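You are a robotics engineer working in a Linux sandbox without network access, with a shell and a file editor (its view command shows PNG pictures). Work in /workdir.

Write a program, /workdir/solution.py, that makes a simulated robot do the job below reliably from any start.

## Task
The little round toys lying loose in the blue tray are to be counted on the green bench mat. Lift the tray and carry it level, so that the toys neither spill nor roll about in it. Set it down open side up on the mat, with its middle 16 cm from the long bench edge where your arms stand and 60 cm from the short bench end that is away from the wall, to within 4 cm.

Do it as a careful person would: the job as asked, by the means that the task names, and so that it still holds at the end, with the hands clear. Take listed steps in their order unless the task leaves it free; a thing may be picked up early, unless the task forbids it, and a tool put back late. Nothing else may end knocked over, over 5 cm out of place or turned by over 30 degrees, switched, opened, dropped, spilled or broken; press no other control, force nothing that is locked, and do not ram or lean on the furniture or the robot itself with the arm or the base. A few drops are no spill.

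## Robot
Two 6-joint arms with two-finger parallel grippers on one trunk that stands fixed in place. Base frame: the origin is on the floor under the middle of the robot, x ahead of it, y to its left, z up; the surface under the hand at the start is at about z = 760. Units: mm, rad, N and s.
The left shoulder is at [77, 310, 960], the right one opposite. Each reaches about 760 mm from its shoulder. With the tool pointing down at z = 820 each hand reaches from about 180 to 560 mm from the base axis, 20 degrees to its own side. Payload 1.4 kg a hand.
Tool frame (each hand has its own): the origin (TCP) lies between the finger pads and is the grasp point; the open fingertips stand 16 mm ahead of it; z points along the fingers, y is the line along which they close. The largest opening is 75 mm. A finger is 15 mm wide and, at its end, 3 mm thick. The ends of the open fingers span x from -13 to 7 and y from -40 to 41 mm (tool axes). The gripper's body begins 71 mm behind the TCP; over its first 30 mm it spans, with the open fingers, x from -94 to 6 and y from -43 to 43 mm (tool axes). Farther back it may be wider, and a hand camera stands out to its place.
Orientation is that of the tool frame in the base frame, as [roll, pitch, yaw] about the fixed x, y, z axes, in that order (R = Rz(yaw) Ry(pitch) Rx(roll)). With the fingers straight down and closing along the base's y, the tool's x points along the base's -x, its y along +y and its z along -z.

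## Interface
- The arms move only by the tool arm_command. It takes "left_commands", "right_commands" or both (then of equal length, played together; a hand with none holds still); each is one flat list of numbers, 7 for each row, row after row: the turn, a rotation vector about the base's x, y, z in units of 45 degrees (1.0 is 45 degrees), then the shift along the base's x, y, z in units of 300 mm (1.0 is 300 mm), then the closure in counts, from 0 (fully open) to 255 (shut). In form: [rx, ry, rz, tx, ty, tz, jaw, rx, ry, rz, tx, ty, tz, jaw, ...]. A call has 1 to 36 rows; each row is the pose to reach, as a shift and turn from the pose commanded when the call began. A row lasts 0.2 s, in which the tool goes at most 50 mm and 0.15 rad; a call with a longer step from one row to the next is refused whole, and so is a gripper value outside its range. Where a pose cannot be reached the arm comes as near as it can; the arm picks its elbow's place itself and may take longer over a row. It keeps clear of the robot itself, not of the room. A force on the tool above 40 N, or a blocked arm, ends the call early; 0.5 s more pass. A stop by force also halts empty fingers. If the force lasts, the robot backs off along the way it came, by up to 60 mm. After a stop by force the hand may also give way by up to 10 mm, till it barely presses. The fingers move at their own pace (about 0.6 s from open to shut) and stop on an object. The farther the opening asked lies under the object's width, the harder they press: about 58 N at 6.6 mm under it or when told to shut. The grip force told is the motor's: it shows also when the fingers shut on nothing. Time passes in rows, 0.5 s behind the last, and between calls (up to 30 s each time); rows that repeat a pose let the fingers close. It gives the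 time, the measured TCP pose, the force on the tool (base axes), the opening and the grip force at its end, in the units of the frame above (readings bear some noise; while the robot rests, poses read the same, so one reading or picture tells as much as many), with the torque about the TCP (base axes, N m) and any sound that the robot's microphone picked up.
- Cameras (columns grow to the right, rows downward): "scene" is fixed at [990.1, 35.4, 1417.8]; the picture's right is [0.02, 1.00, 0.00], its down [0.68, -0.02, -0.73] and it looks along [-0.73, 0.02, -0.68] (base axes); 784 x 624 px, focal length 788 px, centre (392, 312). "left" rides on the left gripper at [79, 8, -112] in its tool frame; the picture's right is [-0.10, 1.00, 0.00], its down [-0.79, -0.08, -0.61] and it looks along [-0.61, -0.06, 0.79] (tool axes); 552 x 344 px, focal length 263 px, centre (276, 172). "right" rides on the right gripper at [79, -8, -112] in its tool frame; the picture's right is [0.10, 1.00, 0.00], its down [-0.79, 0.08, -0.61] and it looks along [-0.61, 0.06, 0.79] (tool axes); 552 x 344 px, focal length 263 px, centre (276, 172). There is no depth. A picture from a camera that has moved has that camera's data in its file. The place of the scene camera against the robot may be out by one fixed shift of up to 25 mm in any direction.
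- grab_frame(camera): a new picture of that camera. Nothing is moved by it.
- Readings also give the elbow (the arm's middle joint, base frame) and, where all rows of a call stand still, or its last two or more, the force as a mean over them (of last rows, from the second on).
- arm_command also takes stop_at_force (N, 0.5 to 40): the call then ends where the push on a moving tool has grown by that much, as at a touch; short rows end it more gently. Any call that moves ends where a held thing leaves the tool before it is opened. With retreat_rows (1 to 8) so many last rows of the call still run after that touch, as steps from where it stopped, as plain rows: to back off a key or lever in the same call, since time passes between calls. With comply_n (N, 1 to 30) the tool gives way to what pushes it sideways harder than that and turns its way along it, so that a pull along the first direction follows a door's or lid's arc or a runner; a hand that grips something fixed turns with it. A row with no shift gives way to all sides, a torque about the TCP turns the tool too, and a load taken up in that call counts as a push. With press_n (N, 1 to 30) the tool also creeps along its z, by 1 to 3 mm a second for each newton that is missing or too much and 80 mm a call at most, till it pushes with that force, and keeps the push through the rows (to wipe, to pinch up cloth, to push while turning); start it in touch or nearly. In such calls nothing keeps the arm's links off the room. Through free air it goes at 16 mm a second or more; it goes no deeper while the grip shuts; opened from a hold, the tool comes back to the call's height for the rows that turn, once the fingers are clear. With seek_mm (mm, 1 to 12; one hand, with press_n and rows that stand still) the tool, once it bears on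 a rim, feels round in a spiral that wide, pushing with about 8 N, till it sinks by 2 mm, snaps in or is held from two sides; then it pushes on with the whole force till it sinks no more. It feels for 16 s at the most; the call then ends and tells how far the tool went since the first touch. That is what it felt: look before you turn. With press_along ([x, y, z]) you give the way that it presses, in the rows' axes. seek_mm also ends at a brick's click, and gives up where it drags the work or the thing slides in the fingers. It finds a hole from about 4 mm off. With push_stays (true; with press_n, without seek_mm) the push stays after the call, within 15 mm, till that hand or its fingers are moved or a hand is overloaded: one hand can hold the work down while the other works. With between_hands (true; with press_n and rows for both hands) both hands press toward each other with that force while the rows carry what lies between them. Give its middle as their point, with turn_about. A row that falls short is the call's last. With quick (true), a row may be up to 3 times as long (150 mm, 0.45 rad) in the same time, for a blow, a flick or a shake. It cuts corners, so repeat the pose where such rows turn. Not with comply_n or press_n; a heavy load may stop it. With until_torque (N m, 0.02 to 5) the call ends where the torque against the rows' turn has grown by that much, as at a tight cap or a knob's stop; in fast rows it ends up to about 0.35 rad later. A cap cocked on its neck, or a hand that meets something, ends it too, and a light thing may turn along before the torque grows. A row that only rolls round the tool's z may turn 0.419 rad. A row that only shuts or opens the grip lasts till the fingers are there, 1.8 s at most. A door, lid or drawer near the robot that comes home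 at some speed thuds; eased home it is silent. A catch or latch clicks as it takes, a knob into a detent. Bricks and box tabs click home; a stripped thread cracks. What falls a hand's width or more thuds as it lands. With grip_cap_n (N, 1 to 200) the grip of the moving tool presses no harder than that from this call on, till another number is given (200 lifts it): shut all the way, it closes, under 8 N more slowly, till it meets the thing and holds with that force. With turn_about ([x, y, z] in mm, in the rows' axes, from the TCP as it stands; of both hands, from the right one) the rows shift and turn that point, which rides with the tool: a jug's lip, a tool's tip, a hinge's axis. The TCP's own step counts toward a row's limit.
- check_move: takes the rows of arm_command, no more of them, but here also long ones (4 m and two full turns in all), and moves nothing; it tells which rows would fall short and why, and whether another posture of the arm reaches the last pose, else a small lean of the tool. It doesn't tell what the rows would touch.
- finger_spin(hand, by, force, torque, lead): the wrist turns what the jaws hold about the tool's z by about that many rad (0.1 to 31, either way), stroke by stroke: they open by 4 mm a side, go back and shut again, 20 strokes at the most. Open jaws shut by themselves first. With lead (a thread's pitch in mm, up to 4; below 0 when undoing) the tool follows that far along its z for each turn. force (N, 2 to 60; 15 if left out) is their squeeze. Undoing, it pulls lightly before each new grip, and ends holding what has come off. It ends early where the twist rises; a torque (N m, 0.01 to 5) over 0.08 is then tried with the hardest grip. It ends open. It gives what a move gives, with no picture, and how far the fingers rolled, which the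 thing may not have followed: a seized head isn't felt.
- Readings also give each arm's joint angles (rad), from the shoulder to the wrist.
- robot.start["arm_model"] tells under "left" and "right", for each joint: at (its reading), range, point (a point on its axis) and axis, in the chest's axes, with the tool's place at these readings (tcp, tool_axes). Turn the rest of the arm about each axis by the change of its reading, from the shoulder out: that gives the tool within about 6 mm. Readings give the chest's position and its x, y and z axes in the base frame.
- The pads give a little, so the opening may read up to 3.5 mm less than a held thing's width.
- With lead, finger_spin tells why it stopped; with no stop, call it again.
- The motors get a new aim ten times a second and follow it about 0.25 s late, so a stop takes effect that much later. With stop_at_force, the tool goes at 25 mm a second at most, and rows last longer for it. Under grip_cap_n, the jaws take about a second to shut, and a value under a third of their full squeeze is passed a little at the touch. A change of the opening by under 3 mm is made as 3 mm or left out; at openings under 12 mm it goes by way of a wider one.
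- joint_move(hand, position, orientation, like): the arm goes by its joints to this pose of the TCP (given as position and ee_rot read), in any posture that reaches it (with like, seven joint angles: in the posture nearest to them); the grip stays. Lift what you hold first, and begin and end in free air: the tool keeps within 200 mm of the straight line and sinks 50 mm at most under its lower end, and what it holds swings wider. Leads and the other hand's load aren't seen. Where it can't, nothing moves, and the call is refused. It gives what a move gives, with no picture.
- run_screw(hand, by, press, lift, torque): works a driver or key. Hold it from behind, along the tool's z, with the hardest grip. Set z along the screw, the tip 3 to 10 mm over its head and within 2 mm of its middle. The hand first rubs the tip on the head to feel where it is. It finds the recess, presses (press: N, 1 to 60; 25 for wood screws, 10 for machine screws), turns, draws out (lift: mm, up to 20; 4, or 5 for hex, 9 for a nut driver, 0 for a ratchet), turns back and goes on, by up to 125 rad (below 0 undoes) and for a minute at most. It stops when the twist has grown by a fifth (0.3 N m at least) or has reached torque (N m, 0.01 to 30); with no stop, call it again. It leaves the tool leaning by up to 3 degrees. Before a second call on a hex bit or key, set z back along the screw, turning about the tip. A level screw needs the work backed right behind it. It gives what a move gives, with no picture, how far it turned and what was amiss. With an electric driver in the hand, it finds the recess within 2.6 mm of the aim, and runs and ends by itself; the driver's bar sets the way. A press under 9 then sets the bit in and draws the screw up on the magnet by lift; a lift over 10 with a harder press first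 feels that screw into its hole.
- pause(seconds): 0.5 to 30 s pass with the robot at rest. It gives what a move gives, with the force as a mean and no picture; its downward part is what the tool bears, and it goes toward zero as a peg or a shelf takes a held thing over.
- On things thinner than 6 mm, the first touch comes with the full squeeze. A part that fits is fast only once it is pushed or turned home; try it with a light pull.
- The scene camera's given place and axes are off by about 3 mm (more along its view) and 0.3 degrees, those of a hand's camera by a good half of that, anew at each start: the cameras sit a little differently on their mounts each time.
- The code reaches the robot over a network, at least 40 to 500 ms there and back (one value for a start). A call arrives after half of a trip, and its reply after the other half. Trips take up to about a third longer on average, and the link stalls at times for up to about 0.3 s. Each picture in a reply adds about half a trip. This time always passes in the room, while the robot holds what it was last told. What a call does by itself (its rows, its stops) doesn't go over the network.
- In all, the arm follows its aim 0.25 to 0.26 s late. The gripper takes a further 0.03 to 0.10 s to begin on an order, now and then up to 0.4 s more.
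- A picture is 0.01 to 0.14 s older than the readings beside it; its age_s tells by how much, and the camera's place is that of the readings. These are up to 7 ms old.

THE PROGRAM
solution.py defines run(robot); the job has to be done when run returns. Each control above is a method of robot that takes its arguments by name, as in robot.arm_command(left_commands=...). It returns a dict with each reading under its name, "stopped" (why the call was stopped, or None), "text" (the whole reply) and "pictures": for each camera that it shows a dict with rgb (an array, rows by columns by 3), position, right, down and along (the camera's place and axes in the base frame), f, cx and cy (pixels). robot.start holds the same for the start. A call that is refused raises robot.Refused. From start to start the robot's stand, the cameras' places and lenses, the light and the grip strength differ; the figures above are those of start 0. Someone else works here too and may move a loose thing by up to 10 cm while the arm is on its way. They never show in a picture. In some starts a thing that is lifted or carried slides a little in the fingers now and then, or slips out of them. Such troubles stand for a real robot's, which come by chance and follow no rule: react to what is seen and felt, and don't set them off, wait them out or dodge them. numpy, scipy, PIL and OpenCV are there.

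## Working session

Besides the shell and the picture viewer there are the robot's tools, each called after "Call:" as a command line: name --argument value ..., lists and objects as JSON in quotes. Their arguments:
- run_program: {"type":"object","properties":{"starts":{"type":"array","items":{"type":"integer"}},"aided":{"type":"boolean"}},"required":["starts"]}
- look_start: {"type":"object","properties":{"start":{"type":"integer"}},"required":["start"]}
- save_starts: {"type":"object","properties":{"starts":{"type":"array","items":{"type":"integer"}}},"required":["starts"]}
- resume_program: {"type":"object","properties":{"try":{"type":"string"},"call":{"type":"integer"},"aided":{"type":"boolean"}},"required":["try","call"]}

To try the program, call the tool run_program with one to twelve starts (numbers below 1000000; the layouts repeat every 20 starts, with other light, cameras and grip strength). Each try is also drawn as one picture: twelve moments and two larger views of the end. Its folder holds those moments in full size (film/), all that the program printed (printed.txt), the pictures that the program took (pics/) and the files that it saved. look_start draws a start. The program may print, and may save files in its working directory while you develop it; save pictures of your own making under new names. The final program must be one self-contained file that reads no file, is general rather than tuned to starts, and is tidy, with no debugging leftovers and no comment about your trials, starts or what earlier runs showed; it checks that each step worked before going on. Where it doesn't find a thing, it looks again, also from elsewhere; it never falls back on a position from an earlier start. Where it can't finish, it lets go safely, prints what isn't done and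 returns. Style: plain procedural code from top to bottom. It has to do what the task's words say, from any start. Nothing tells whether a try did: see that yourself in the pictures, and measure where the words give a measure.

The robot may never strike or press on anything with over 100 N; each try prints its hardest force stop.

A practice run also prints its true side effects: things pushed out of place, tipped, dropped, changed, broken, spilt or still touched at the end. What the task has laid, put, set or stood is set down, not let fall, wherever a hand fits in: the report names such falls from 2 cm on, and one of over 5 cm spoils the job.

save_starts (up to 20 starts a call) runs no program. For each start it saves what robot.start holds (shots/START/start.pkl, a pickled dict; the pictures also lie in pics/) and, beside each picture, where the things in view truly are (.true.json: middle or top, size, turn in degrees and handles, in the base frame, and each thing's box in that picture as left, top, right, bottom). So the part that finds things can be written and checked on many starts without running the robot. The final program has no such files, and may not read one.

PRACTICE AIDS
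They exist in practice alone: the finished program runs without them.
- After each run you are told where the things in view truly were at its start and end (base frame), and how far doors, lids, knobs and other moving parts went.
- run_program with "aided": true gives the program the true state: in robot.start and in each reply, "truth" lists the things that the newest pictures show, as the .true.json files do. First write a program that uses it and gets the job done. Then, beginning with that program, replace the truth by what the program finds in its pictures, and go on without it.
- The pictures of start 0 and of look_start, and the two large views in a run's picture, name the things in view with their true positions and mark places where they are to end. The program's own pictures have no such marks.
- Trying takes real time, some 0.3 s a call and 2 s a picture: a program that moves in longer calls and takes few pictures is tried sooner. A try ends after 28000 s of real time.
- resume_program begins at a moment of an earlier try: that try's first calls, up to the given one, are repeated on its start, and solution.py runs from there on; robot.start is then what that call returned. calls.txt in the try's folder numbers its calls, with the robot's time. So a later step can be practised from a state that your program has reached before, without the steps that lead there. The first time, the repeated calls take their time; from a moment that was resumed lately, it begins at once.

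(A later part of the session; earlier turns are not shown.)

```bash
cd /workdir && wc my/core.py && cat -n my/core.py | sed -n 1,420p
```

```text
  988  5678 45287 my/core.py
     1	"""Carry the blue tray, level, to its place on the green bench mat.
     2	
     3	The hands truly lie some degrees off their readings, so both are first
     4	calibrated on the tray's outline and the bench's edges; the same fit gives the
     5	place. The left hand then pinches a wall of the tray and carries it in short
     6	legs, looking after each how the tray sits in the fingers.
     7	
     8	Units are mm and rad. A pose is a 4x4 matrix in the base frame. An offset is
     9	six numbers: a rotation vector, then a shift.
    10	"""
    11	from itertools import product
    12	
    13	import cv2
    14	import numpy as np
    15	from scipy.ndimage import map_coordinates
    16	from scipy.optimize import least_squares
    17	from scipy.spatial.transform import Rotation
    18	
    19	DEG = np.pi / 180
    20	
    21	# The job.
    22	FROM_EDGE, FROM_END = 160.0, 600.0
    23	GOOD_ENOUGH = 30.0                      # of the 40 allowed; the rest is for errors
    24	BENCH_Z = 760.0
    25	LIFT = 35.0
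    26	ATTEMPTS = 8
    27	
    28	# The tray: length, width, corner radius and height of its rim and of its foot.
    29	RIM, FOOT = (240.0, 169.6, 13.7, 49.6), (235.4, 166.7, 11.0, 5.3)
    30	WALL = 4.0
    31	TOY_HEIGHT = 17.0                       # of a toy's middle over the tray's underside
    32	
    33	# The grip.
    34	OPEN, NARROW = 75.0, 22.0
    35	GRIP_HEIGHT = 25.0                      # of the TCP over the tray's underside
    36	FINGERTIP = 16.0
    37	LEANS = (-10, 0, 10, 18, 25)            # degrees along the wall; beyond them the hand meets the rim
    38	
    39	# The robot.
    40	JOINTS = [0, 1, 3, 4, 5, 6]
    41	FRICTION = np.array([0.2, 0.75, 0.45, 0.35, 0.28, 0.3]) * DEG    # lag of a moving joint
    42	STRAIGHT_ELBOW = 12 * DEG
    43	PLATE = np.array([[-90.0, -430.0, 790.0], [160.0, 430.0, 850.0]])   # the arms' mount
    44	HAND_SPHERES = np.array([[79, 8, -112, 35], [0, 0, 0, 25], [0, 45, -85, 25],
    45	                         [0, -45, -85, 25], [-85, 45, -85, 25], [-85, -45, -85, 25]])
    46	# Corners of the hand in its tool frame; those of a finger count from its inner face.
    47	FINGER = np.array([[8, 0, 17], [8, 4, 17], [-13, 0, 17], [-13, 4, 17], [13, 22, -52],
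    48	                   [13, 0, -67], [13, 24, -67], [-60, 0, -67], [-60, 24, -67]])
    49	PALM = np.array([[13, 26, -67], [13, -26, -67], [9, 42, -72], [9, -42, -72], [0, 42, -90], [0, -42, -90]])
    50	# Where the hand cameras look from, and their roll about the line of sight.
    51	STATIONS = {"left": [((300, 160, 1100), 0), ((330, 420, 1060), 0), ((260, 330, 1100), 45)],
    52	            "right": [((220, -300, 1100), -35), ((220, -170, 1100), 0), ((240, -230, 1120), 40)]}
    53	WATCH_STATION = (190, -390, 1090)
    54	RIGHT_REST = (100, -460, 1000)          # out of the left arm's way
    55	
    56	# The fitted vector: eighteen errors for each camera (six each of the joints, of the
    57	# hand and of the mount), the bench (heading and offset of its edge, offset of its
    58	# end, height), then x, y and heading for each spot where the tray has been seen.
    59	ERRORS = {"left": slice(0, 18), "right": slice(18, 36), "scene": slice(36, 54)}
    60	BENCH = slice(54, 58)
    61	HAND_SPREAD = np.r_[np.array([0.5, 0.25, 0.25, 3.0, 2.5, 3.0]) * DEG,
    62	                    [0.2 * DEG] * 3, [1.6] * 3, [0.25 * DEG] * 3, [2.5] * 3]
    63	SCENE_SPREAD = [1.0] * 12 + [0.3 * DEG] * 3 + [13.0] * 3
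    64	PICTURE_SPREAD = np.array([0.12 * DEG] * 3 + [0.8] * 3)
    65	# How far the tray may be off from one close look to the next: standing, and between the fingers.
    66	STANDING_SPREAD = [0.3 * DEG, 0.3 * DEG, 3 * DEG, 8, 8, 1.5]
    67	SLIP_SPREAD = [0.3 * DEG, 2 * DEG, 0.3 * DEG, 1, 0.5, 10]
    68	
    69	# The map of bare mat.
    70	CELL = 4.0
    71	MAP_X, MAP_Y = np.arange(0.0, 1000.0, CELL), np.arange(-600.0, 600.0, CELL)
    72	
    73	
    74	class CannotFinish(Exception):
    75	    """The job cannot be brought to its end."""
    76	
    77	
    78	# ---------------------------------------------------------------- geometry
    79	
    80	def turn(vector):
    81	    return cv2.Rodrigues(np.array(vector, float))[0]
    82	
    83	
    84	def pose(rotation, position):
    85	    result = np.eye(4)
    86	    result[:3, :3], result[:3, 3] = rotation, position
    87	    return result
    88	
    89	
    90	def inverse(frame):
    91	    return pose(frame[:3, :3].T, -frame[:3, :3].T @ frame[:3, 3])
    92	
    93	
    94	def transform(frame, points):
    95	    return points @ frame[:3, :3].T + frame[:3, 3]
    96	
    97	
    98	def nudge(frame, by):
    99	    return pose(turn(by[:3]) @ frame[:3, :3], frame[:3, 3] + by[3:])
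   100	
   101	
   102	def offset(start, end):
   103	    """The offset that nudges start onto end."""
   104	    rotation = Rotation.from_matrix(end[:3, :3] @ start[:3, :3].T)
   105	    return np.r_[rotation.as_rotvec(), end[:3, 3] - start[:3, 3]]
   106	
   107	
   108	def raised(frame, height):
   109	    return nudge(frame, [0, 0, 0, 0, 0, height])
   110	
   111	
   112	def level_pose(x, y, heading, z):
   113	    return pose(turn([0, 0, heading]), [x, y, z])
   114	
   115	
   116	def heading_of(vector):
   117	    return np.arctan2(vector[1], vector[0])
   118	
   119	
   120	def direction(heading):
   121	    return np.array([np.cos(heading), np.sin(heading), 0.0])
   122	
   123	
   124	def wrapped(angle, period=2 * np.pi):
   125	    return (angle + period / 2) % period - period / 2
   126	
   127	
   128	def tilt_of(frame):
   129	    return np.arccos(min(1.0, frame[2, 2]))
   130	
   131	
   132	def fingers_down(heading, lean):
   133	    """Tool axes with the fingers leaning from straight down toward a heading."""
   134	    return turn([0, 0, heading]) @ turn([0, -lean, 0]) @ np.diag([-1.0, 1.0, -1.0])
   135	
   136	
   137	def rounded_rectangle(length, width, radius, height):
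   138	    angles = (np.arange(4)[:, None] * np.pi / 2 + np.linspace(0, np.pi / 2, 5)).ravel()
   139	    signs = np.repeat([[1, 1], [-1, 1], [-1, -1], [1, -1]], 5, axis=0)
   140	    points = signs * [length / 2 - radius, width / 2 - radius]
   141	    points = points + radius * np.c_[np.cos(angles), np.sin(angles)]
   142	    return np.c_[points, np.full(20, height)]
   143	
   144	
   145	def rectangle_grid(length, width, step, height):
   146	    x, y = np.meshgrid(np.linspace(-length / 2, length / 2, int(length / step) + 1),
   147	                       np.linspace(-width / 2, width / 2, int(width / step) + 1))
   148	    return np.stack([x, y, np.full_like(x, height)], axis=-1)
   149	
   150	
   151	def plate_distance(points):
   152	    return np.linalg.norm(points - np.clip(points, *PLATE), axis=-1)
   153	
   154	
   155	TRAY_SHAPE = np.vstack([rounded_rectangle(*RIM), rounded_rectangle(*FOOT)])
   156	TRAY_AREA = np.vstack([rounded_rectangle(*RIM),
   157	                       rectangle_grid(RIM[0], RIM[1] - 28, 14, 0).reshape(-1, 3),
   158	                       rectangle_grid(RIM[0] - 28, RIM[1], 14, 0).reshape(-1, 3)])
   159	
   160	
   161	# ---------------------------------------------------------------- the arms
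   162	
   163	def picture_pose(picture):
   164	    axes = np.c_[picture["right"], picture["down"], picture["along"]]
   165	    return pose(Rotation.from_matrix(axes).as_matrix(), picture["position"])
   166	
   167	
   168	def read_pose(reply, hand):
   169	    rotation = Rotation.from_euler("xyz", reply[hand + "_ee_rot"])
   170	    return pose(rotation.as_matrix(), reply[hand + "_position"])
   171	
   172	
   173	def read_joints(reply, hand):
   174	    return np.array(reply[hand + "_joint angles"])[JOINTS]
   175	
   176	
   177	def new_arm(start, hand):
   178	    model = start["arm_model"][hand]
   179	    axes = np.array(model["axis"])[JOINTS]
   180	    tool_axes = Rotation.from_matrix(np.array(model["tool_axes"]).T).as_matrix()
   181	    arm = {"chest": pose(np.array(start["chest axes"]).T, start["chest position"]),
   182	           "axes": axes / np.linalg.norm(axes, axis=1, keepdims=True),
   183	           "points": np.array(model["point"])[JOINTS],
   184	           "at": np.array(model["at"])[JOINTS],
   185	           "limits": np.array(model["range"])[JOINTS].T,
   186	           "tool": pose(tool_axes, model["tcp"]),
   187	           "camera": inverse(read_pose(start, hand)) @ picture_pose(start["pictures"][hand]),
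   188	           "opening": OPEN}
   189	    take_over(arm, start, hand)
   190	    arm["first_joints"], arm["first_place"] = arm["aim"], kinematics(arm, arm["aim"])[0][:3, 3]
   191	    return arm
   192	
   193	
   194	def take_over(arm, reply, hand):
   195	    """Go on from where the arm stands, whatever it was last told."""
   196	    arm.update(aim=read_joints(reply, hand), command=read_pose(reply, hand),
   197	               slack=np.zeros(6), trim=np.zeros(6))
   198	
   199	
   200	def kinematics(arm, joints):
   201	    """The tool's pose as read, and how each joint nudges it."""
   202	    frame, axes, points = arm["chest"], [], []
   203	    for axis, point, angle in zip(arm["axes"], arm["points"], joints - arm["at"]):
   204	        axes.append(frame[:3, :3] @ axis)
   205	        points.append(transform(frame, point))
   206	        rotation = turn(axis * angle)
   207	        frame = frame @ pose(rotation, point - rotation @ point)
   208	    frame = frame @ arm["tool"]
   209	    return frame, np.c_[np.array(axes), np.cross(axes, frame[:3, 3] - np.array(points))].T
   210	
   211	
   212	def true_kinematics(arm, joints, errors):
   213	    """The tool's true pose, how each joint nudges it and how each error does.
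   214	
   215	    The joints' errors turn the tool everywhere, but shift it only away from where it began.
   216	    """
   217	    frame, jacobian = kinematics(arm, joints + errors[:6])
   218	    first, at_first = kinematics(arm, arm["first_joints"] + errors[:6])
   219	    by_mount = np.eye(6)
   220	    by_mount[3:, :3] = np.cross(np.eye(3), frame[:3, 3] - transform(arm["chest"], arm["points"][0])).T
   221	    effect = np.c_[np.r_[jacobian[:3], jacobian[3:] - at_first[3:]], np.kron(np.eye(2), frame[:3, :3]), by_mount]
   222	    error = effect[:, 6:] @ errors[6:] + np.r_[0, 0, 0, arm["first_place"] - first[:3, 3]]
   223	    return nudge(frame, error), jacobian, effect
   224	
   225	
   226	def true_tool(state, hand, joints=None):
   227	    """Where the tool truly is at these joint angles, by default the latest read."""
   228	    if joints is None:
   229	        joints = read_joints(state["reply"], hand)
   230	    return true_kinematics(state[hand], joints, state["fit"][ERRORS[hand]])[0]
   231	
   232	
   233	def solve_joints(state, hand, target, joints=None):
   234	    """Joint angles that bring the tool nearest to a true pose, and by how much they miss."""
   235	    arm = state[hand]
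   236	    joints = arm["aim"] if joints is None else joints
   237	    weights = np.array([200.0] * 3 + [1.0] * 3)
   238	    for _ in range(40):
   239	        frame, jacobian, _ = true_kinematics(arm, joints, state["fit"][ERRORS[hand]])
   240	        miss, jacobian = weights * offset(frame, target), weights[:, None] * jacobian
   241	        step = np.linalg.solve(jacobian.T @ jacobian + 100 * np.eye(6), jacobian.T @ miss)
   242	        moved = np.clip(joints + step * min(1.0, 0.3 / (np.abs(step).max() + 1e-9)),
   243	                        arm["limits"][0] + 0.03, arm["limits"][1] - 0.03)
   244	        change, joints = np.abs(moved - joints).max(), moved
   245	        if change < 2e-4:
   246	            break
   247	    return joints, np.linalg.norm(miss)
   248	
   249	
   250	def drive(robot, state, hand, path):
   251	    """Take the joints along a path, leading each by its friction. False if it was stopped."""
   252	    arm = state[hand]
   253	    commands = [arm["command"]]
   254	    for joints in [*path, path[-1]]:
   255	        arm["slack"] = np.clip(arm["slack"] + (joints - arm["aim"]) / (0.15 * DEG), -1, 1)
   256	        arm["aim"] = joints
   257	        led = np.clip(joints + FRICTION * arm["slack"] + arm["trim"],
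   258	                      arm["limits"][0] + 0.01, arm["limits"][1] - 0.01)
   259	        last = commands[-1]
   260	        step = offset(last, kinematics(arm, led)[0])
   261	        parts = 1 + int(max(np.linalg.norm(step[:3]) / 0.14, np.linalg.norm(step[3:]) / 48))
   262	        commands += [nudge(last, step * (k + 1) / parts) for k in range(parts)]
   263	    closure = round(255 * (1 - arm["opening"] / OPEN))
   264	    units = [np.pi / 4] * 3 + [300.0] * 3
   265	    for first in range(1, len(commands), 36):
   266	        batch = commands[first:first + 36]
   267	        rows = [[*(offset(arm["command"], command) / units), closure] for command in batch]
   268	        reply = robot.arm_command(**{hand + "_commands": np.ravel(rows).tolist()})
   269	        state["reply"], arm["command"] = reply, batch[-1]
   270	        if reply["stopped"] or "out of reach" in reply["text"]:
   271	            take_over(arm, reply, hand)
   272	            return False
   273	    return True
   274	
   275	
   276	def eased(rows):
   277	    t = np.arange(1, rows + 1) / rows
   278	    return t * t * (3 - 2 * t)
   279	
   280	
   281	def swing(robot, state, hand, target):
   282	    """Go through free air by the joints, as near to a pose as the arm can."""
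   283	    arm = state[hand]
   284	    start, end = arm["aim"], solve_joints(state, hand, target)[0]
   285	    rows = 3 + int(np.abs(end - start).max() / 0.09)
   286	    return drive(robot, state, hand, [start + t * (end - start) for t in eased(rows)])
   287	
   288	
   289	def glide(robot, state, target, speed=45.0, learn=True):
   290	    """Take the left tool straight to a pose; with learn, make up from now on for its sag."""
   291	    arm = state["left"]
   292	    start = true_tool(state, "left", arm["aim"])
   293	    way = offset(start, target)
   294	    length = max(np.linalg.norm(way[3:]), 300 * np.linalg.norm(way[:3]))
   295	    path = [arm["aim"]]
   296	    for t in eased(2 + int(length / (0.2 * speed))):
   297	        path.append(solve_joints(state, "left", nudge(start, t * way), path[-1])[0])
   298	    arrived = drive(robot, state, "left", path[1:])
   299	    if arrived and learn:
   300	        short = arm["aim"] - read_joints(state["reply"], "left")
   301	        arm["trim"] = np.clip(arm["trim"] + 0.5 * short, -3 * DEG, 3 * DEG)
   302	    return arrived
   303	
   304	
   305	def set_fingers(robot, state, opening):
   306	    """Open or shut the left hand where it stands and give the gap that it reaches."""
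   307	    arm = state["left"]
   308	    arm["opening"] = opening
   309	    for _ in range(3):
   310	        drive(robot, state, "left", [arm["aim"]] * 3)
   311	        if abs(state["reply"]["left_finger_gap"] - opening) < WALL + 3:
   312	            break
   313	    return state["reply"]["left_finger_gap"]
   314	
   315	
   316	def aim_camera(robot, state, hand, station, target, roll=0.0):
   317	    """Look from a station so that the target shows above the fingers in the picture."""
   318	    sight = np.array(target, float) - station
   319	    sight /= np.linalg.norm(sight)
   320	    axes = turn(sight * roll * DEG) @ fingers_down(heading_of(sight), np.arccos(-sight[2]) - 19 * DEG)
   321	    swing(robot, state, hand, pose(axes, station - axes @ state[hand]["camera"][:3, 3]))
   322	
   323	
   324	# ---------------------------------------------------------------- pictures
   325	
   326	def take_view(robot, state, camera):
   327	    """A new picture, sorted by colour, with the camera's place as it is read."""
   328	    picture = robot.grab_frame(camera=camera)["pictures"][camera]
   329	    view = {"camera": camera, "eye": picture_pose(picture), "focal": picture["f"],
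   330	            "centre": np.array([picture["cx"], picture["cy"]]) - 0.5,
   331	            "rgb": cv2.GaussianBlur(picture["rgb"].astype(np.float32), (0, 0), 0.8)}
   332	    view["clear"] = np.ones(picture["rgb"].shape[:2], np.uint8)
   333	    view["arm"], view["joints"] = state.get(camera), None
   334	    if view["arm"]:
   335	        view["joints"] = read_joints(state["reply"], camera)
   336	        finger = FINGER + [0, state["reply"][camera + "_finger_gap"] / 2, 0]
   337	        for part in (finger, finger * [1, -1, 1], PALM):
   338	            corners = pixels_of(view, view["arm"]["camera"], part).astype(np.int32)
   339	            cv2.fillConvexPoly(view["clear"], cv2.convexHull(corners), 0)
   340	        view["clear"] = cv2.erode(view["clear"], np.ones((11, 11)))
   341	
   342	    red, green, blue = np.moveaxis(np.log(view["rgb"] + 8), -1, 0)
   343	    hue, strongest = blue - green, np.maximum(green, blue)
   344	    greenish = (strongest - red > 0.4) & (np.abs(hue) < 0.13)
   345	    if greenish.sum() > 500:
   346	        hue = hue - np.median(hue[greenish])
   347	    coloured = (strongest - red > 0.28) & (strongest > np.log(42))
   348	    for name, mask in (("mat", np.abs(hue) < 0.14), ("blue", hue >= 0.14), ("coloured", True)):
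   349	        view[name] = cv2.morphologyEx((mask & coloured).astype(np.uint8), cv2.MORPH_OPEN, np.ones((3, 3)))
   350	    view["tint"] = hue - (green - red)
   351	    return view
   352	
   353	
   354	def camera_pose(view, fit):
   355	    """Where the camera of a view truly was, and how each of its errors nudges it."""
   356	    errors = fit[ERRORS[view["camera"]]]
   357	    if not view["arm"]:
   358	        return nudge(view["eye"], errors[12:]), np.c_[np.zeros((6, 12)), np.eye(6)]
   359	    tool, _, effect = true_kinematics(view["arm"], view["joints"], errors)
   360	    eye = tool @ inverse(kinematics(view["arm"], view["joints"])[0]) @ view["eye"]
   361	    return eye, np.r_[effect[:3], effect[3:] + np.cross(effect[:3].T, eye[:3, 3] - tool[:3, 3]).T]
   362	
   363	
   364	def true_eye(state, view):
   365	    return camera_pose(view, state["fit"])[0]
   366	
   367	
   368	def rays_of(view, pixels):
   369	    rays = np.c_[(pixels - view["centre"]) / view["focal"], np.ones(len(pixels))]
   370	    return rays / np.linalg.norm(rays, axis=1, keepdims=True)
   371	
   372	
   373	def pixels_of(view, eye, points):
   374	    local = transform(inverse(eye), points)
   375	    return view["centre"] + view["focal"] * local[..., :2] / np.maximum(local[..., 2:], 1e-3)
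   376	
   377	
   378	def spots_of(eye, rays, height):
   379	    """Where rays meet a level plane; those that miss it end far away."""
   380	    ways = rays @ eye[:3, :3].T
   381	    return eye[:3, 3] + ways * (eye[2, 3] - height) / np.maximum(-ways[:, 2:], 1e-3)
   382	
   383	
   384	def sample(image, pixels, order=0):
   385	    return map_coordinates(image, [pixels[..., 1], pixels[..., 0]], order=order)
   386	
   387	
   388	def border_of(mask, contrast):
   389	    """Points along the outer borders of a mask, to a part of a pixel, with outward normals."""
   390	    points, normals = [np.zeros((0, 2))], [np.zeros((0, 2))]
   391	    for contour in cv2.findContours(mask, cv2.RETR_EXTERNAL, cv2.CHAIN_APPROX_NONE)[0]:
   392	        if len(contour) > 60:
   393	            contour = contour[:, 0].astype(float)
   394	            along = np.roll(contour, -4, axis=0) - np.roll(contour, 4, axis=0)
   395	            along /= np.linalg.norm(along, axis=1, keepdims=True) + 1e-9
   396	            points.append(contour[::2])
   397	            normals.append(np.c_[-along[:, 1], along[:, 0]][::2])
   398	    points, normals = np.vstack(points), np.vstack(normals)
   399	    inside = np.all((points > 5) & (points < np.array(mask.shape[::-1]) - 6), axis=1)
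   400	    points, normals = points[inside], normals[inside]
   401	    steps = np.arange(-3.5, 4.6, 0.5)
   402	    profile = sample(contrast, points[:, None] + normals[:, None] * steps[:, None], order=1)
   403	    inner, outer = profile[:, :3].mean(1, keepdims=True), profile[:, -3:].mean(1, keepdims=True)
   404	    covered = np.clip((profile - outer) / (inner - outer + 1e-6), 0, 1).sum(1, keepdims=True)
   405	    return points + normals * (steps[0] + 0.5 * covered - 0.25), normals
   406	
   407	
   408	def tray_rays(view, eye, behind="mat"):
   409	    """Rays to the outline of the largest blue thing, where the named mask shows behind it."""
   410	    blue = view["blue"] & view["clear"]
   411	    points, normals = border_of(blue, view["rgb"][..., 2] - view["rgb"][..., 1])
   412	    _, labels, stats, centres = cv2.connectedComponentsWithStats(blue)
   413	    spots = spots_of(eye, rays_of(view, centres), BENCH_Z + RIM[3] / 2)
   414	    parts = sample(labels, points - 3 * normals)
   415	    keep = (parts > 0) & (stats[parts, 4] > 150) & (np.linalg.norm(spots[parts, :2], axis=1) < 1100)
   416	    # The outline is convex, so borders inside a part's hull are those of toys or things in front.
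   417	    hulls = [cv2.convexHull(part) for part in cv2.findContours(blue, cv2.RETR_EXTERNAL, cv2.CHAIN_APPROX_SIMPLE)[0]]
   418	    keep &= sample(cv2.polylines(np.zeros_like(blue), hulls, True, 1, thickness=7), points) > 0
   419	    for distance in (4, 6):
   420	        keep &= sample(view[behind] & view["clear"], points + distance * normals) > 0
```

```bash
cd /workdir && cat -n my/core.py | sed -n 421,900p
```

```text
   421	    if keep.any():
   422	        main = np.bincount(parts[keep]).argmax()
   423	        keep &= np.linalg.norm(spots[parts] - spots[main], axis=1) < RIM[0]
   424	    return rays_of(view, points[keep])
   425	
   426	
   427	def outline_misfit(view, rays, tray):
   428	    """How many pixels the rays pass outside the tray, given in the camera's frame."""
   429	    corners = transform(tray, TRAY_SHAPE)
   430	    upright = corners @ tray[:3, :3]
   431	    hull = cv2.convexHull((upright[:, :2] / -upright[:, 2:]).astype(np.float32), returnPoints=False)
   432	    corners = corners[hull[:, 0]]
   433	    normals = np.cross(corners, np.roll(corners, -1, axis=0))
   434	    normals /= np.linalg.norm(normals, axis=1, keepdims=True) + 1e-9
   435	    normals *= -np.sign(normals @ corners.mean(0))[:, None]
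   436	    return view["focal"] * (rays @ normals.T).max(1)
   437	
   438	
   439	def fit_outline(view, rays, guess, pivot, spread, weight=1.0):
   440	    """Move a guess of the tray about a pivot till it fits the rays; all in the camera's frame.
   441	
   442	    Gives the tray, the cost of the fit and the mask of the rays that it explains.
   443	    """
   444	    spread, from_pivot = np.array(spread), inverse(pivot) @ guess
   445	
   446	    def tray_at(x):
   447	        return pivot @ nudge(np.eye(4), x * spread) @ from_pivot
   448	
   449	    def residuals(x, scale):
   450	        misfit = outline_misfit(view, rays, tray_at(x)) / scale
   451	        return np.r_[np.sign(misfit) * np.sqrt(weight * np.log1p(misfit ** 2)), x * min(1.0, 1.5 / scale)]
   452	
   453	    x = np.zeros(6)
   454	    for scale in (10.0, 2.5, 0.7):
   455	        result = least_squares(residuals, x, args=(scale,), max_nfev=25, ftol=1e-4)
   456	        x = result.x
   457	    return tray_at(x), result.cost, np.abs(outline_misfit(view, rays, tray_at(x))) < 1.5
   458	
   459	
   460	def sight_tray(state, view):
   461	    """The standing tray in the camera's frame with the weights of that sight, or None."""
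   462	    eye = true_eye(state, view)
   463	    rays = tray_rays(view, eye)
   464	    if len(rays) < 50:
   465	        return None
   466	    spots = spots_of(eye, rays, BENCH_Z + RIM[3] * 0.7)
   467	    (x, y), _, angle = cv2.minAreaRect(spots[:, :2].astype(np.float32))
   468	    guesses = [level_pose(x, y, (angle + extra) * DEG, BENCH_Z) for extra in (0, 90)]
   469	    if tray_pose(state) is not None:
   470	        guesses.append(tray_pose(state))
   471	    spread = [3 * DEG, 3 * DEG, 30 * DEG, 80, 80, 15]
   472	    fits = [fit_outline(view, rays, guess, guess, spread) for guess in inverse(eye) @ np.array(guesses)]
   473	    tray, _, explained = min(fits, key=lambda fit: fit[1])
   474	    if explained.mean() < 0.7:
   475	        return None
   476	    rays = rays[explained]
   477	    steps = np.diag([1e-4] * 3 + [1e-2] * 3)
   478	    slopes = np.array([(outline_misfit(view, rays, nudge(tray, step))
   479	                        - outline_misfit(view, rays, tray)) / step.sum() for step in steps]).T
   480	    # Neighbouring points share their errors: together they count as 25, each good to 0.35 px.
   481	    weights = np.linalg.qr(slopes, mode="r") * np.sqrt(25 / len(rays)) / 0.35
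   482	    return {"tray": tray, "weights": weights}
   483	
   484	
   485	def sight_edges(state, view):
   486	    """Straight borders with no mat beyond them, longest first: outward heading, offset, end rays."""
   487	    eye = true_eye(state, view)
   488	    points, normals = border_of(view["mat"], view["rgb"][..., 1] - view["rgb"][..., 0])
   489	    rays = rays_of(view, points)
   490	    keep = (sample(view["clear"], points) > 0) & (sample(view["blue"], points + 4 * normals) == 0)
   491	    keep &= np.linalg.norm(spots_of(eye, rays, BENCH_Z) - eye[:3, 3], axis=1) < 1400
   492	    for height in np.linspace(*PLATE[:, 2], 4):
   493	        keep &= plate_distance(spots_of(eye, rays, height)) > 35
   494	    rays = rays[keep]
   495	    mat = rays_of(view, np.argwhere((view["mat"] & view["clear"])[::4, ::4])[:, ::-1] * 4.0)
   496	    mat = mat[np.linalg.norm(spots_of(eye, mat, BENCH_Z) - eye[:3, 3], axis=1) < 1400]
   497	    chance, edges = np.random.default_rng(0), []
   498	    while len(rays) >= 25 and len(mat) >= 100 and len(edges) < 3:
   499	        planes = np.cross(*rays[chance.integers(len(rays), size=(2, 1500))])
   500	        planes = planes[np.linalg.norm(planes, axis=1) > 0.03]
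   501	        planes /= np.linalg.norm(planes, axis=1, keepdims=True)
   502	        near = np.abs(planes @ rays.T) * view["focal"] < 0.8
   503	        if not len(planes) or near.sum(1).max() < 25:
   504	            break
   505	        line = rays[near[near.sum(1).argmax()]]
   506	        _, along, plane = np.linalg.svd(line, full_matrices=False)[2]
   507	        plane = plane * -np.sign(plane @ mat.mean(0))
   508	        rays = rays[np.abs(rays @ plane) * view["focal"] > 2.5]
   509	        if np.mean(mat @ plane * view["focal"] > 4) < 0.02:
   510	            ends = line[np.argsort(line @ along)[[len(line) // 8, -len(line) // 8]]]
   511	            ends = ends - np.outer(ends @ plane, plane)
   512	            heading = heading_of(eye[:3, :3] @ plane)
   513	            edges.append((heading, spots_of(eye, ends, BENCH_Z)[0] @ direction(heading), ends))
   514	    return edges
   515	
   516	
   517	def sight_toys(state, view, tray):
   518	    """Points in the tray's frame that toys cover."""
   519	    grid = rectangle_grid(RIM[0] - 14, RIM[1] - 14, 3, TOY_HEIGHT)
   520	    pixels = pixels_of(view, true_eye(state, view), transform(tray, grid))
   521	    tint, blue = sample(view["tint"], pixels), sample(view["blue"], pixels) > 0
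   522	    if not blue.any():
   523	        return np.zeros((0, 3))
   524	    other = (np.abs(tint - np.median(tint[blue])) > 0.2) & (sample(view["coloured"], pixels) > 0)
   525	    other = cv2.morphologyEx(other.astype(np.uint8), cv2.MORPH_CLOSE, np.ones((3, 3)))
   526	    return grid[cv2.morphologyEx(other, cv2.MORPH_OPEN, np.ones((5, 5))) > 0]
   527	
   528	
   529	# ---------------------------------------------------------------- the fit
   530	
   531	def tray_pose(state):
   532	    """Where the tray was last seen standing."""
   533	    if len(state["fit"]) == BENCH.stop:
   534	        return None
   535	    return level_pose(*state["fit"][-3:], state["fit"][BENCH][3])
   536	
   537	
   538	def with_spot(fit, tray):
   539	    """The fit with a further spot of the tray, whose two ends look alike."""
   540	    before = fit[-1] if len(fit) > BENCH.stop else 0.0
   541	    return np.r_[fit, tray[:2, 3], before + wrapped(heading_of(tray[:, 0]) - before, np.pi)]
   542	
   543	
   544	def goal_point(state):
   545	    heading, edge, end, top = state["fit"][BENCH]
   546	    return ((edge - FROM_EDGE) * direction(heading)
   547	            + (end - FROM_END) * direction(heading + np.pi / 2) + [0, 0, top])
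   548	
   549	
   550	def sight_misfit(sight, eye, values):
   551	    """Weighted misfit of one picture; the values are a nudge of the eye, the bench and the tray's spot."""
   552	    eye = nudge(eye, values[:6])
   553	    heading, edge, end, top = values[6:10]
   554	    parts = []
   555	    if "tray" in sight:
   556	        tray = inverse(eye) @ level_pose(*values[10:], top)
   557	        if tray[:3, 0] @ sight["tray"][:3, 0] < 0:
   558	            tray = tray @ level_pose(0, 0, np.pi, 0)
   559	        parts.append(sight["weights"] @ offset(sight["tray"], tray))
   560	    for name, outward, reach in (("edge", heading, edge), ("end", heading + np.pi / 2, end)):
   561	        if name in sight:
   562	            plane = np.cross(reach * direction(outward) + [0, 0, top] - eye[:3, 3],
   563	                             direction(outward + np.pi / 2))
   564	            plane = plane @ eye[:3, :3] / np.linalg.norm(plane)
   565	            parts.append(sight[name] @ plane * sight["focal"] / 0.3)
   566	    return np.concatenate(parts)
   567	
   568	
   569	def adjust(sights, fit):
   570	    """Fit camera errors, bench and tray spots to all sights. Gives the fit and its chi-square."""
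   571	    expected = np.r_[np.zeros(BENCH.start), fit[BENCH][:3], BENCH_Z, fit[BENCH.stop:]]
   572	    spread = np.r_[HAND_SPREAD, HAND_SPREAD, SCENE_SPREAD, 1.0, 1e3, 1e3, 2.0,
   573	                   np.full(len(fit) - BENCH.stop, 1e3)]
   574	    steps = np.diag([1e-5] * 3 + [1e-2] * 3 + [1e-5, 1e-2, 1e-2, 1e-2, 1e-2, 1e-2, 1e-5])
   575	    for _ in range(6):
   576	        normal, gradient = np.diag(spread ** -2.0), (fit - expected) / spread ** 2
   577	        cost = gradient @ (fit - expected)
   578	        for sight in sights:
   579	            pick = np.zeros((13, len(fit)))
   580	            eye, pick[:6, ERRORS[sight["camera"]]] = camera_pose(sight, fit)
   581	            pick[6:10, BENCH] = np.eye(4)
   582	            if "tray" in sight:
   583	                pick[10:, sight["spot"]:sight["spot"] + 3] = np.eye(3)
   584	            values = np.r_[np.zeros(6), pick[6:] @ fit]
   585	            misfit = sight_misfit(sight, eye, values)
   586	            slopes = np.array([(sight_misfit(sight, eye, values + step) - misfit) / step.sum()
   587	                               for step in steps]).T
   588	            jitter = slopes[:, :6] * PICTURE_SPREAD
   589	            weight = np.linalg.inv(np.eye(len(misfit)) + jitter @ jitter.T)
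   590	            slopes = slopes @ pick
   591	            normal = normal + slopes.T @ weight @ slopes
   592	            gradient = gradient + slopes.T @ weight @ misfit
   593	            cost += misfit @ weight @ misfit
   594	        step = np.linalg.solve(normal, gradient)
   595	        fit = fit - step
   596	        if step @ gradient < 0.5:
   597	            break
   598	    return fit, cost
   599	
   600	
   601	def times_seen(state, name, camera=None):
   602	    return sum(name in sight and camera in (None, sight["camera"]) for sight in state["sights"])
   603	
   604	
   605	def name_edges(state, edges):
   606	    """Pick the long edge, which faces the robot, and the free end, which lies to its right."""
   607	    named = {}
   608	    for heading, reach, rays in reversed(edges):
   609	        off = wrapped(heading - state["fit"][BENCH][0])
   610	        if not times_seen(state, "edge"):
   611	            if reach < 0:
   612	                named["edge"] = (heading, reach, rays)
   613	        elif abs(off) < 12 * DEG and reach < 60:
   614	            named["edge"] = (heading, reach, rays)
   615	        elif abs(off - np.pi / 2) < 12 * DEG and reach > 0:
   616	            named["end"] = (heading, reach, rays)
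   617	    return named
   618	
   619	
   620	def look(robot, state, camera):
   621	    """Take a picture and add to the fit as much of it as agrees with the others.
   622	
   623	    A tray that does not agree with its last spot has been moved and gets a new
   624	    one. The view tells whether it shows the tray.
   625	    """
   626	    view = take_view(robot, state, camera)
   627	    state["views"].append(view)
   628	    tray, edges = sight_tray(state, view), name_edges(state, sight_edges(state, view))
   629	    spots = [] if not tray else ["new"] if tray_pose(state) is None else ["last", "new"]
   630	    readings = [(spot, edges) for spot in spots]
   631	    if edges:
   632	        readings += [(spot, {}) for spot in spots] + [(None, edges)]
   633	    for spot, lines in readings:
   634	        fit = state["fit"].copy()
   635	        sight = {key: view[key] for key in ("camera", "eye", "arm", "joints", "focal")}
   636	        if spot == "new":
   637	            fit = with_spot(fit, true_eye(state, view) @ tray["tray"])
   638	        if spot:
   639	            sight.update(tray, spot=len(fit) - 3)
   640	        sight.update({name: line[2] for name, line in lines.items()})
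   641	        if "edge" in lines and not times_seen(state, "edge"):
   642	            fit[BENCH][:2] = lines["edge"][:2]
   643	        if "end" in lines and not times_seen(state, "end"):
   644	            fit[BENCH][2] = lines["end"][1]
   645	        fit, cost = adjust(state["sights"] + [sight], fit)
   646	        if cost < state["cost"] + 45:
   647	            state.update(fit=fit, cost=cost, sights=state["sights"] + [sight])
   648	            view["shows_tray"] = spot is not None
   649	            return view
   650	    view["shows_tray"] = False
   651	    return view
   652	
   653	
   654	# ---------------------------------------------------------------- looking round
   655	
   656	def find_tray(robot, state):
   657	    """See where the tray stands now, searching the bench with the hands if need be."""
   658	    if look(robot, state, "scene")["shows_tray"]:
   659	        return
   660	    targets = list(product((550, 300, 800), (0, 300, -300)))
   661	    if tray_pose(state) is not None:
   662	        targets.insert(0, tray_pose(state)[:2, 3])
   663	    for target in targets:
   664	        for hand in ("left", "right"):
   665	            aim_camera(robot, state, hand, STATIONS[hand][0][0], [*target, BENCH_Z])
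   666	            if look(robot, state, hand)["shows_tray"]:
   667	                return
   668	    raise CannotFinish("the tray was not found")
   669	
   670	
   671	def calibrate(robot, state):
   672	    """Look at the tray and the long edge from several sides with each hand."""
   673	    for hand in ("right", "left"):
   674	        stations = STATIONS[hand] + [(np.add(place, [30, 0, -40]), 20 - roll) for place, roll in STATIONS[hand]]
   675	        for station, roll in stations:
   676	            aim_camera(robot, state, hand, station, raised(tray_pose(state), 25)[:3, 3], roll)
   677	            look(robot, state, hand)
   678	            if times_seen(state, "tray", hand) >= 3 and times_seen(state, "edge", hand) >= 2:
   679	                break
   680	        if times_seen(state, "tray", hand) < 2 or not times_seen(state, "edge", hand):
   681	            raise CannotFinish(f"the {hand} hand's camera did not see the tray and the bench's edge")
   682	
   683	
   684	def find_end(robot, state):
   685	    """Look for the bench's free end with the right hand, which keeps close to its own foot."""
   686	    along = state["fit"][BENCH][0] + np.pi / 2
   687	    between = pose(fingers_down(-40 * DEG, 10 * DEG), [210, -380, 1010])
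   688	    swing(robot, state, "right", between)
   689	    for place, off, lean in (((100, -460, 1000), 10, 8), ((50, -475, 935), -5, 5), ((40, -470, 1000), -15, 5),
   690	                             ((60, -470, 1010), 0, 22), ((60, -470, 1010), 20, 35)):
   691	        swing(robot, state, "right", pose(fingers_down(along + off * DEG, lean * DEG), place))
   692	        look(robot, state, "right")
   693	        if times_seen(state, "end") >= 3:
   694	            break
   695	    swing(robot, state, "right", between)
   696	    if times_seen(state, "end") < 2:
   697	        raise CannotFinish("the free end of the bench was not found")
   698	
   699	
   700	def map_room(robot, state):
   701	    """Look over the place and note for each cell of the bench how far the bare mat reaches."""
   702	    goal = goal_point(state)
   703	    away = direction(heading_of(goal - WATCH_STATION))
   704	    for along in (-85, 75):
   705	        aim_camera(robot, state, "right", WATCH_STATION, goal + along * away)
   706	        look(robot, state, "right")
   707	    swing(robot, state, "right", pose(fingers_down(-125 * DEG, 8 * DEG), RIGHT_REST))
   708	    x, y = np.meshgrid(MAP_X, MAP_Y, indexing="ij")
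   709	    cells = np.stack([x, y, np.full_like(x, goal[2])], axis=-1)
   710	    bare = np.zeros(cells.shape[:2], bool)
   711	    for age, view in zip(range(len(state["views"]), 0, -1), state["views"]):
   712	        if view["camera"] != "scene":
   713	            pixels = pixels_of(view, true_eye(state, view), cells)
   714	            bare |= sample(view["mat"] & view["clear"], pixels) > 0
   715	            if age <= 2:
   716	                other = view["clear"] & (cv2.dilate(view["blue"], np.ones((7, 7))) == 0) & (view["mat"] == 0)
   717	                bare &= sample(other, pixels) == 0
   718	    under_tray = np.abs(transform(inverse(tray_pose(state)), cells)[..., :2]) < np.array(RIM[:2]) / 2 + 8
   719	    bare |= under_tray.all(axis=-1)
   720	    specks = cv2.connectedComponentsWithStats((~bare).astype(np.uint8))
   721	    bare |= specks[2][specks[1], 4] < 6
   722	    bare &= plate_distance(cells + [0, 0, RIM[3]]) > 0
   723	    state["room"] = CELL * (cv2.distanceTransform(bare.astype(np.uint8), cv2.DIST_L2, 5) - 0.5)
   724	
   725	
   726	def room_at(state, points):
   727	    """Distance from these points to the nearest thing on the mat, or to its border."""
   728	    return sample(state["room"], (points[..., 1::-1] - [MAP_Y[0], MAP_X[0]]) / CELL, order=1)
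   729	
   730	
   731	# ---------------------------------------------------------------- planning
   732	
   733	def cheapest(*options):
   734	    return min(options, key=lambda option: option[0])
   735	
   736	
   737	def free_places(state):
   738	    """For each heading, the best pose of the tray near the goal, as (cost, pose)."""
   739	    goal, tray = goal_point(state), tray_pose(state)
   740	    shifts = rectangle_grid(48, 48, 4, 0).reshape(-1, 3)
   741	    shifts = shifts[np.linalg.norm(shifts, axis=1) <= 24]
   742	    places = []
   743	    for change in np.arange(-120, 121, 4) * DEG:
   744	        place = level_pose(*goal[:2], heading_of(tray[:, 0]) + change, goal[2])
   745	        room = room_at(state, transform(place, TRAY_AREA) + shifts[:, None]).min(axis=1)
   746	        costs = (shifts ** 2).sum(1) / 10 ** 2 + (np.maximum(0, 22 - room) / 6) ** 2 + (change / (35 * DEG)) ** 2
   747	        best = np.where(room > 3, costs, np.inf).argmin()
   748	        if room[best] > 3:
   749	            places.append((costs[best], nudge(place, np.r_[0, 0, 0, shifts[best]])))
   750	    return sorted(places, key=lambda place: place[0])
   751	
   752	
   753	def possible_grips(state, toys):
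   754	    """Pinches of a wall that keep off the toys, as (cost, the tool's pose in the tray's frame)."""
   755	    tray, grips = tray_pose(state), []
   756	    for side, way, lean in product(range(4), (1, -1), LEANS):
   757	        inward, along = direction(side * np.pi / 2), direction((side + 1) * np.pi / 2)
   758	        middle = -inward * (RIM[side % 2] - WALL) / 2 + [0, 0, GRIP_HEIGHT]
   759	        axes = fingers_down(heading_of(way * along), lean * DEG)
   760	        farthest = RIM[1 - side % 2] / 2 - 28
   761	        for slides in (np.arange(-30, 31, 10), farthest - np.array([0, 15]), np.array([0, 15]) - farthest):
   762	            options = []
   763	            for slide in slides:
   764	                point = middle + slide * along
   765	                apart = (toys - point - axes @ [-3, 0, FINGERTIP / 2]) @ np.c_[inward, along]
   766	                gaps = np.linalg.norm(np.maximum(0, np.abs(apart) - [NARROW / 2 + 4, 12]), axis=1)
   767	                outside = room_at(state, transform(tray, point - 25 * inward)[None])[0]
   768	                cost = (slide / 20) ** 2 + (max(0, 6 - gaps.min(initial=6)) / 2) ** 2 + 4 * (outside < 5)
   769	                options.append((cost + (lean / 25) ** 2 + 3 * (side % 2 == 0), pose(axes, point)))
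   770	            cost, grip = cheapest(*options)
   771	            changes = [offset(failure, tray @ grip) * np.repeat([50, 1], 3) for failure in state["failures"]]
   772	            grips.append((cost + 1.5 * sum(np.linalg.norm(change) < 50 for change in changes), grip))
   773	    return grips
   774	
   775	
   776	def reach_cost(state, tool, joints=None):
   777	    """How awkward a pose is for the left arm (inf if it won't do), and the joints that reach it."""
   778	    joints, miss = solve_joints(state, "left", tool, joints)
   779	    limits = state["left"]["limits"]
   780	    margins = np.minimum(joints - limits[0], limits[1] - joints)
   781	    margins[2] = min(margins[2], (joints[2] - STRAIGHT_ELBOW) / 2)
   782	    spheres = plate_distance(transform(tool, HAND_SPHERES[:, :3])) - HAND_SPHERES[:, 3]
   783	    if miss > 1 or margins.min() < 0.07 or spheres.min() < 0:
   784	        return np.inf, joints
   785	    return (np.maximum(0, 0.25 - margins) ** 2).sum() / 0.12 ** 2, joints
   786	
   787	
   788	def choose_place(state, grip, places):
   789	    """The best of these places to which the arm can take the tray in this grip, as (cost, pose)."""
   790	    tray = tray_pose(state)
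   791	    pick_cost, joints = reach_cost(state, tray @ grip, state["left"]["at"])
   792	    pick_cost = max(pick_cost, reach_cost(state, raised(tray @ grip, LIFT + 10), joints)[0])
   793	    best = (np.inf, None)
   794	    for cost, place in places:
   795	        if pick_cost + cost >= best[0]:
   796	            break
   797	        worst, reached = 0.0, joints
   798	        for share, height in ((0.5, LIFT), (1, LIFT), (1, 0)):
   799	            if worst < np.inf:
   800	                on_way = raised(nudge(tray, share * offset(tray, place)), height)
   801	                awkward, reached = reach_cost(state, on_way @ grip, reached)
   802	                worst = max(worst, awkward)
   803	        best = cheapest(best, (pick_cost + cost + worst, place))
   804	    return best
   805	
   806	
   807	def plan_carry(state, toys):
   808	    """Choose a grip and a place: at the goal if one grip will do, else part of the way there."""
   809	    tray, places = tray_pose(state), free_places(state)
   810	    if not places:
   811	        raise CannotFinish("there is no room for the tray at its place")
   812	    stages = [(0.0, nudge(tray, share * offset(tray, places[0][1]))) for share in (0.7, 0.5, 0.3)]
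   813	    stages = [stage for stage in stages if room_at(state, transform(stage[1], TRAY_AREA)).min() > 3]
   814	    for options in (places, stages):
   815	        best = (np.inf, None, None)
   816	        for grip_cost, grip in sorted(possible_grips(state, toys), key=lambda grip: grip[0]):
   817	            if grip_cost < best[0]:
   818	                cost, place = choose_place(state, grip, options)
   819	                best = cheapest(best, (grip_cost + cost, grip, place))
   820	        if best[0] < np.inf:
   821	            return best[1:]
   822	    raise CannotFinish("the left hand cannot reach a wall of the tray")
   823	
   824	
   825	# ---------------------------------------------------------------- the job
   826	
   827	def sight_close(robot, state, expected, pivot, spread):
   828	    """The tray as the left hand's camera sees it near where it is expected, or None; in the tool's frame."""
   829	    view = take_view(robot, state, "left")
   830	    rays = tray_rays(view, true_eye(state, view), behind="clear")
   831	    if len(rays) < 40:
   832	        return None
   833	    tool = inverse(state["left"]["camera"])
   834	    tray, _, explained = fit_outline(view, rays, tool @ expected, tool @ pivot, spread, 10 / len(rays))
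   835	    return inverse(tool) @ tray if explained.mean() > 0.65 else None
   836	
   837	
   838	def follow_tray(robot, state):
   839	    """The standing tray in the left tool's frame, or None if it is not seen where it was."""
   840	    tool = true_tool(state, "left")
   841	    expected = inverse(tool) @ tray_pose(state)
   842	    seen = sight_close(robot, state, expected, expected, STANDING_SPREAD)
   843	    if seen is None:
   844	        return None
   845	    change = offset(expected, seen)
   846	    if np.linalg.norm(change[3:]) > 15 or np.linalg.norm(change[:3]) > 4 * DEG:
   847	        return None
   848	    state["fit"] = with_spot(state["fit"], tool @ seen)
   849	    return seen
   850	
   851	
   852	def settle(robot, state, target):
   853	    """Bring the left tool to a pose, most exactly along the line on which the fingers close."""
   854	    for _ in range(3):
   855	        if not glide(robot, state, target, speed=35):
   856	            return False
   857	        miss = (inverse(target) @ true_tool(state, "left"))[:3, 3]
   858	        if abs(miss[1]) < 2.5 and np.linalg.norm(miss) < 7:
   859	            break
   860	    return abs(miss[1]) < 5 and np.linalg.norm(miss) < 12
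   861	
   862	
   863	def take_hold(robot, state, grip):
   864	    """Pinch the tray's wall. Gives the tray in the tool's frame, or None if that did not work."""
   865	    above = raised(tray_pose(state) @ grip, 110)
   866	    swing(robot, state, "left", nudge(above, np.r_[0, 0, 0, 80 * direction(heading_of(above[:, 0]))]))
   867	    for height, opening in ((62, OPEN), (45, NARROW), (45, NARROW), (20, NARROW), (0, NARROW)):
   868	        if follow_tray(robot, state) is None:
   869	            return None
   870	        state["left"]["opening"] = opening
   871	        if not settle(robot, state, raised(tray_pose(state) @ grip, height)):
   872	            return None
   873	    if follow_tray(robot, state) is None or not WALL / 2 < set_fingers(robot, state, 0.0) < WALL + 3:
   874	        return None
   875	    return follow_tray(robot, state)
   876	
   877	
   878	def still_held(state):
   879	    return state["reply"]["left_finger_gap"] > WALL / 2
   880	
   881	
   882	def check_slip(robot, state, held):
   883	    """How the tray sits in the fingers now; it can only slide down and swivel between them."""
   884	    upright = pose(turn([0, np.arctan2(held[0, 2], held[2, 2]), 0]), [0, 0, 0])
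   885	    seen = sight_close(robot, state, held, upright, SLIP_SPREAD) if still_held(state) else None
   886	    return held if seen is None else seen
   887	
   888	
   889	def spot_under(state, held):
   890	    """The pose of the tray standing right under where it is held."""
   891	    tray = true_tool(state, "left") @ held
   892	    return level_pose(*tray[:2, 3], heading_of(tray[:, 0]), state["fit"][BENCH][3])
   893	
   894	
   895	def set_down(robot, state, held, spot):
   896	    """Lower the tray till it stands on the mat."""
   897	    for height in (20, 7):
   898	        if still_held(state) and (true_tool(state, "left") @ held)[2, 3] > spot[2, 3] + height:
   899	            glide(robot, state, raised(spot, height) @ inverse(held), speed=30)
   900	            held = check_slip(robot, state, held)
```

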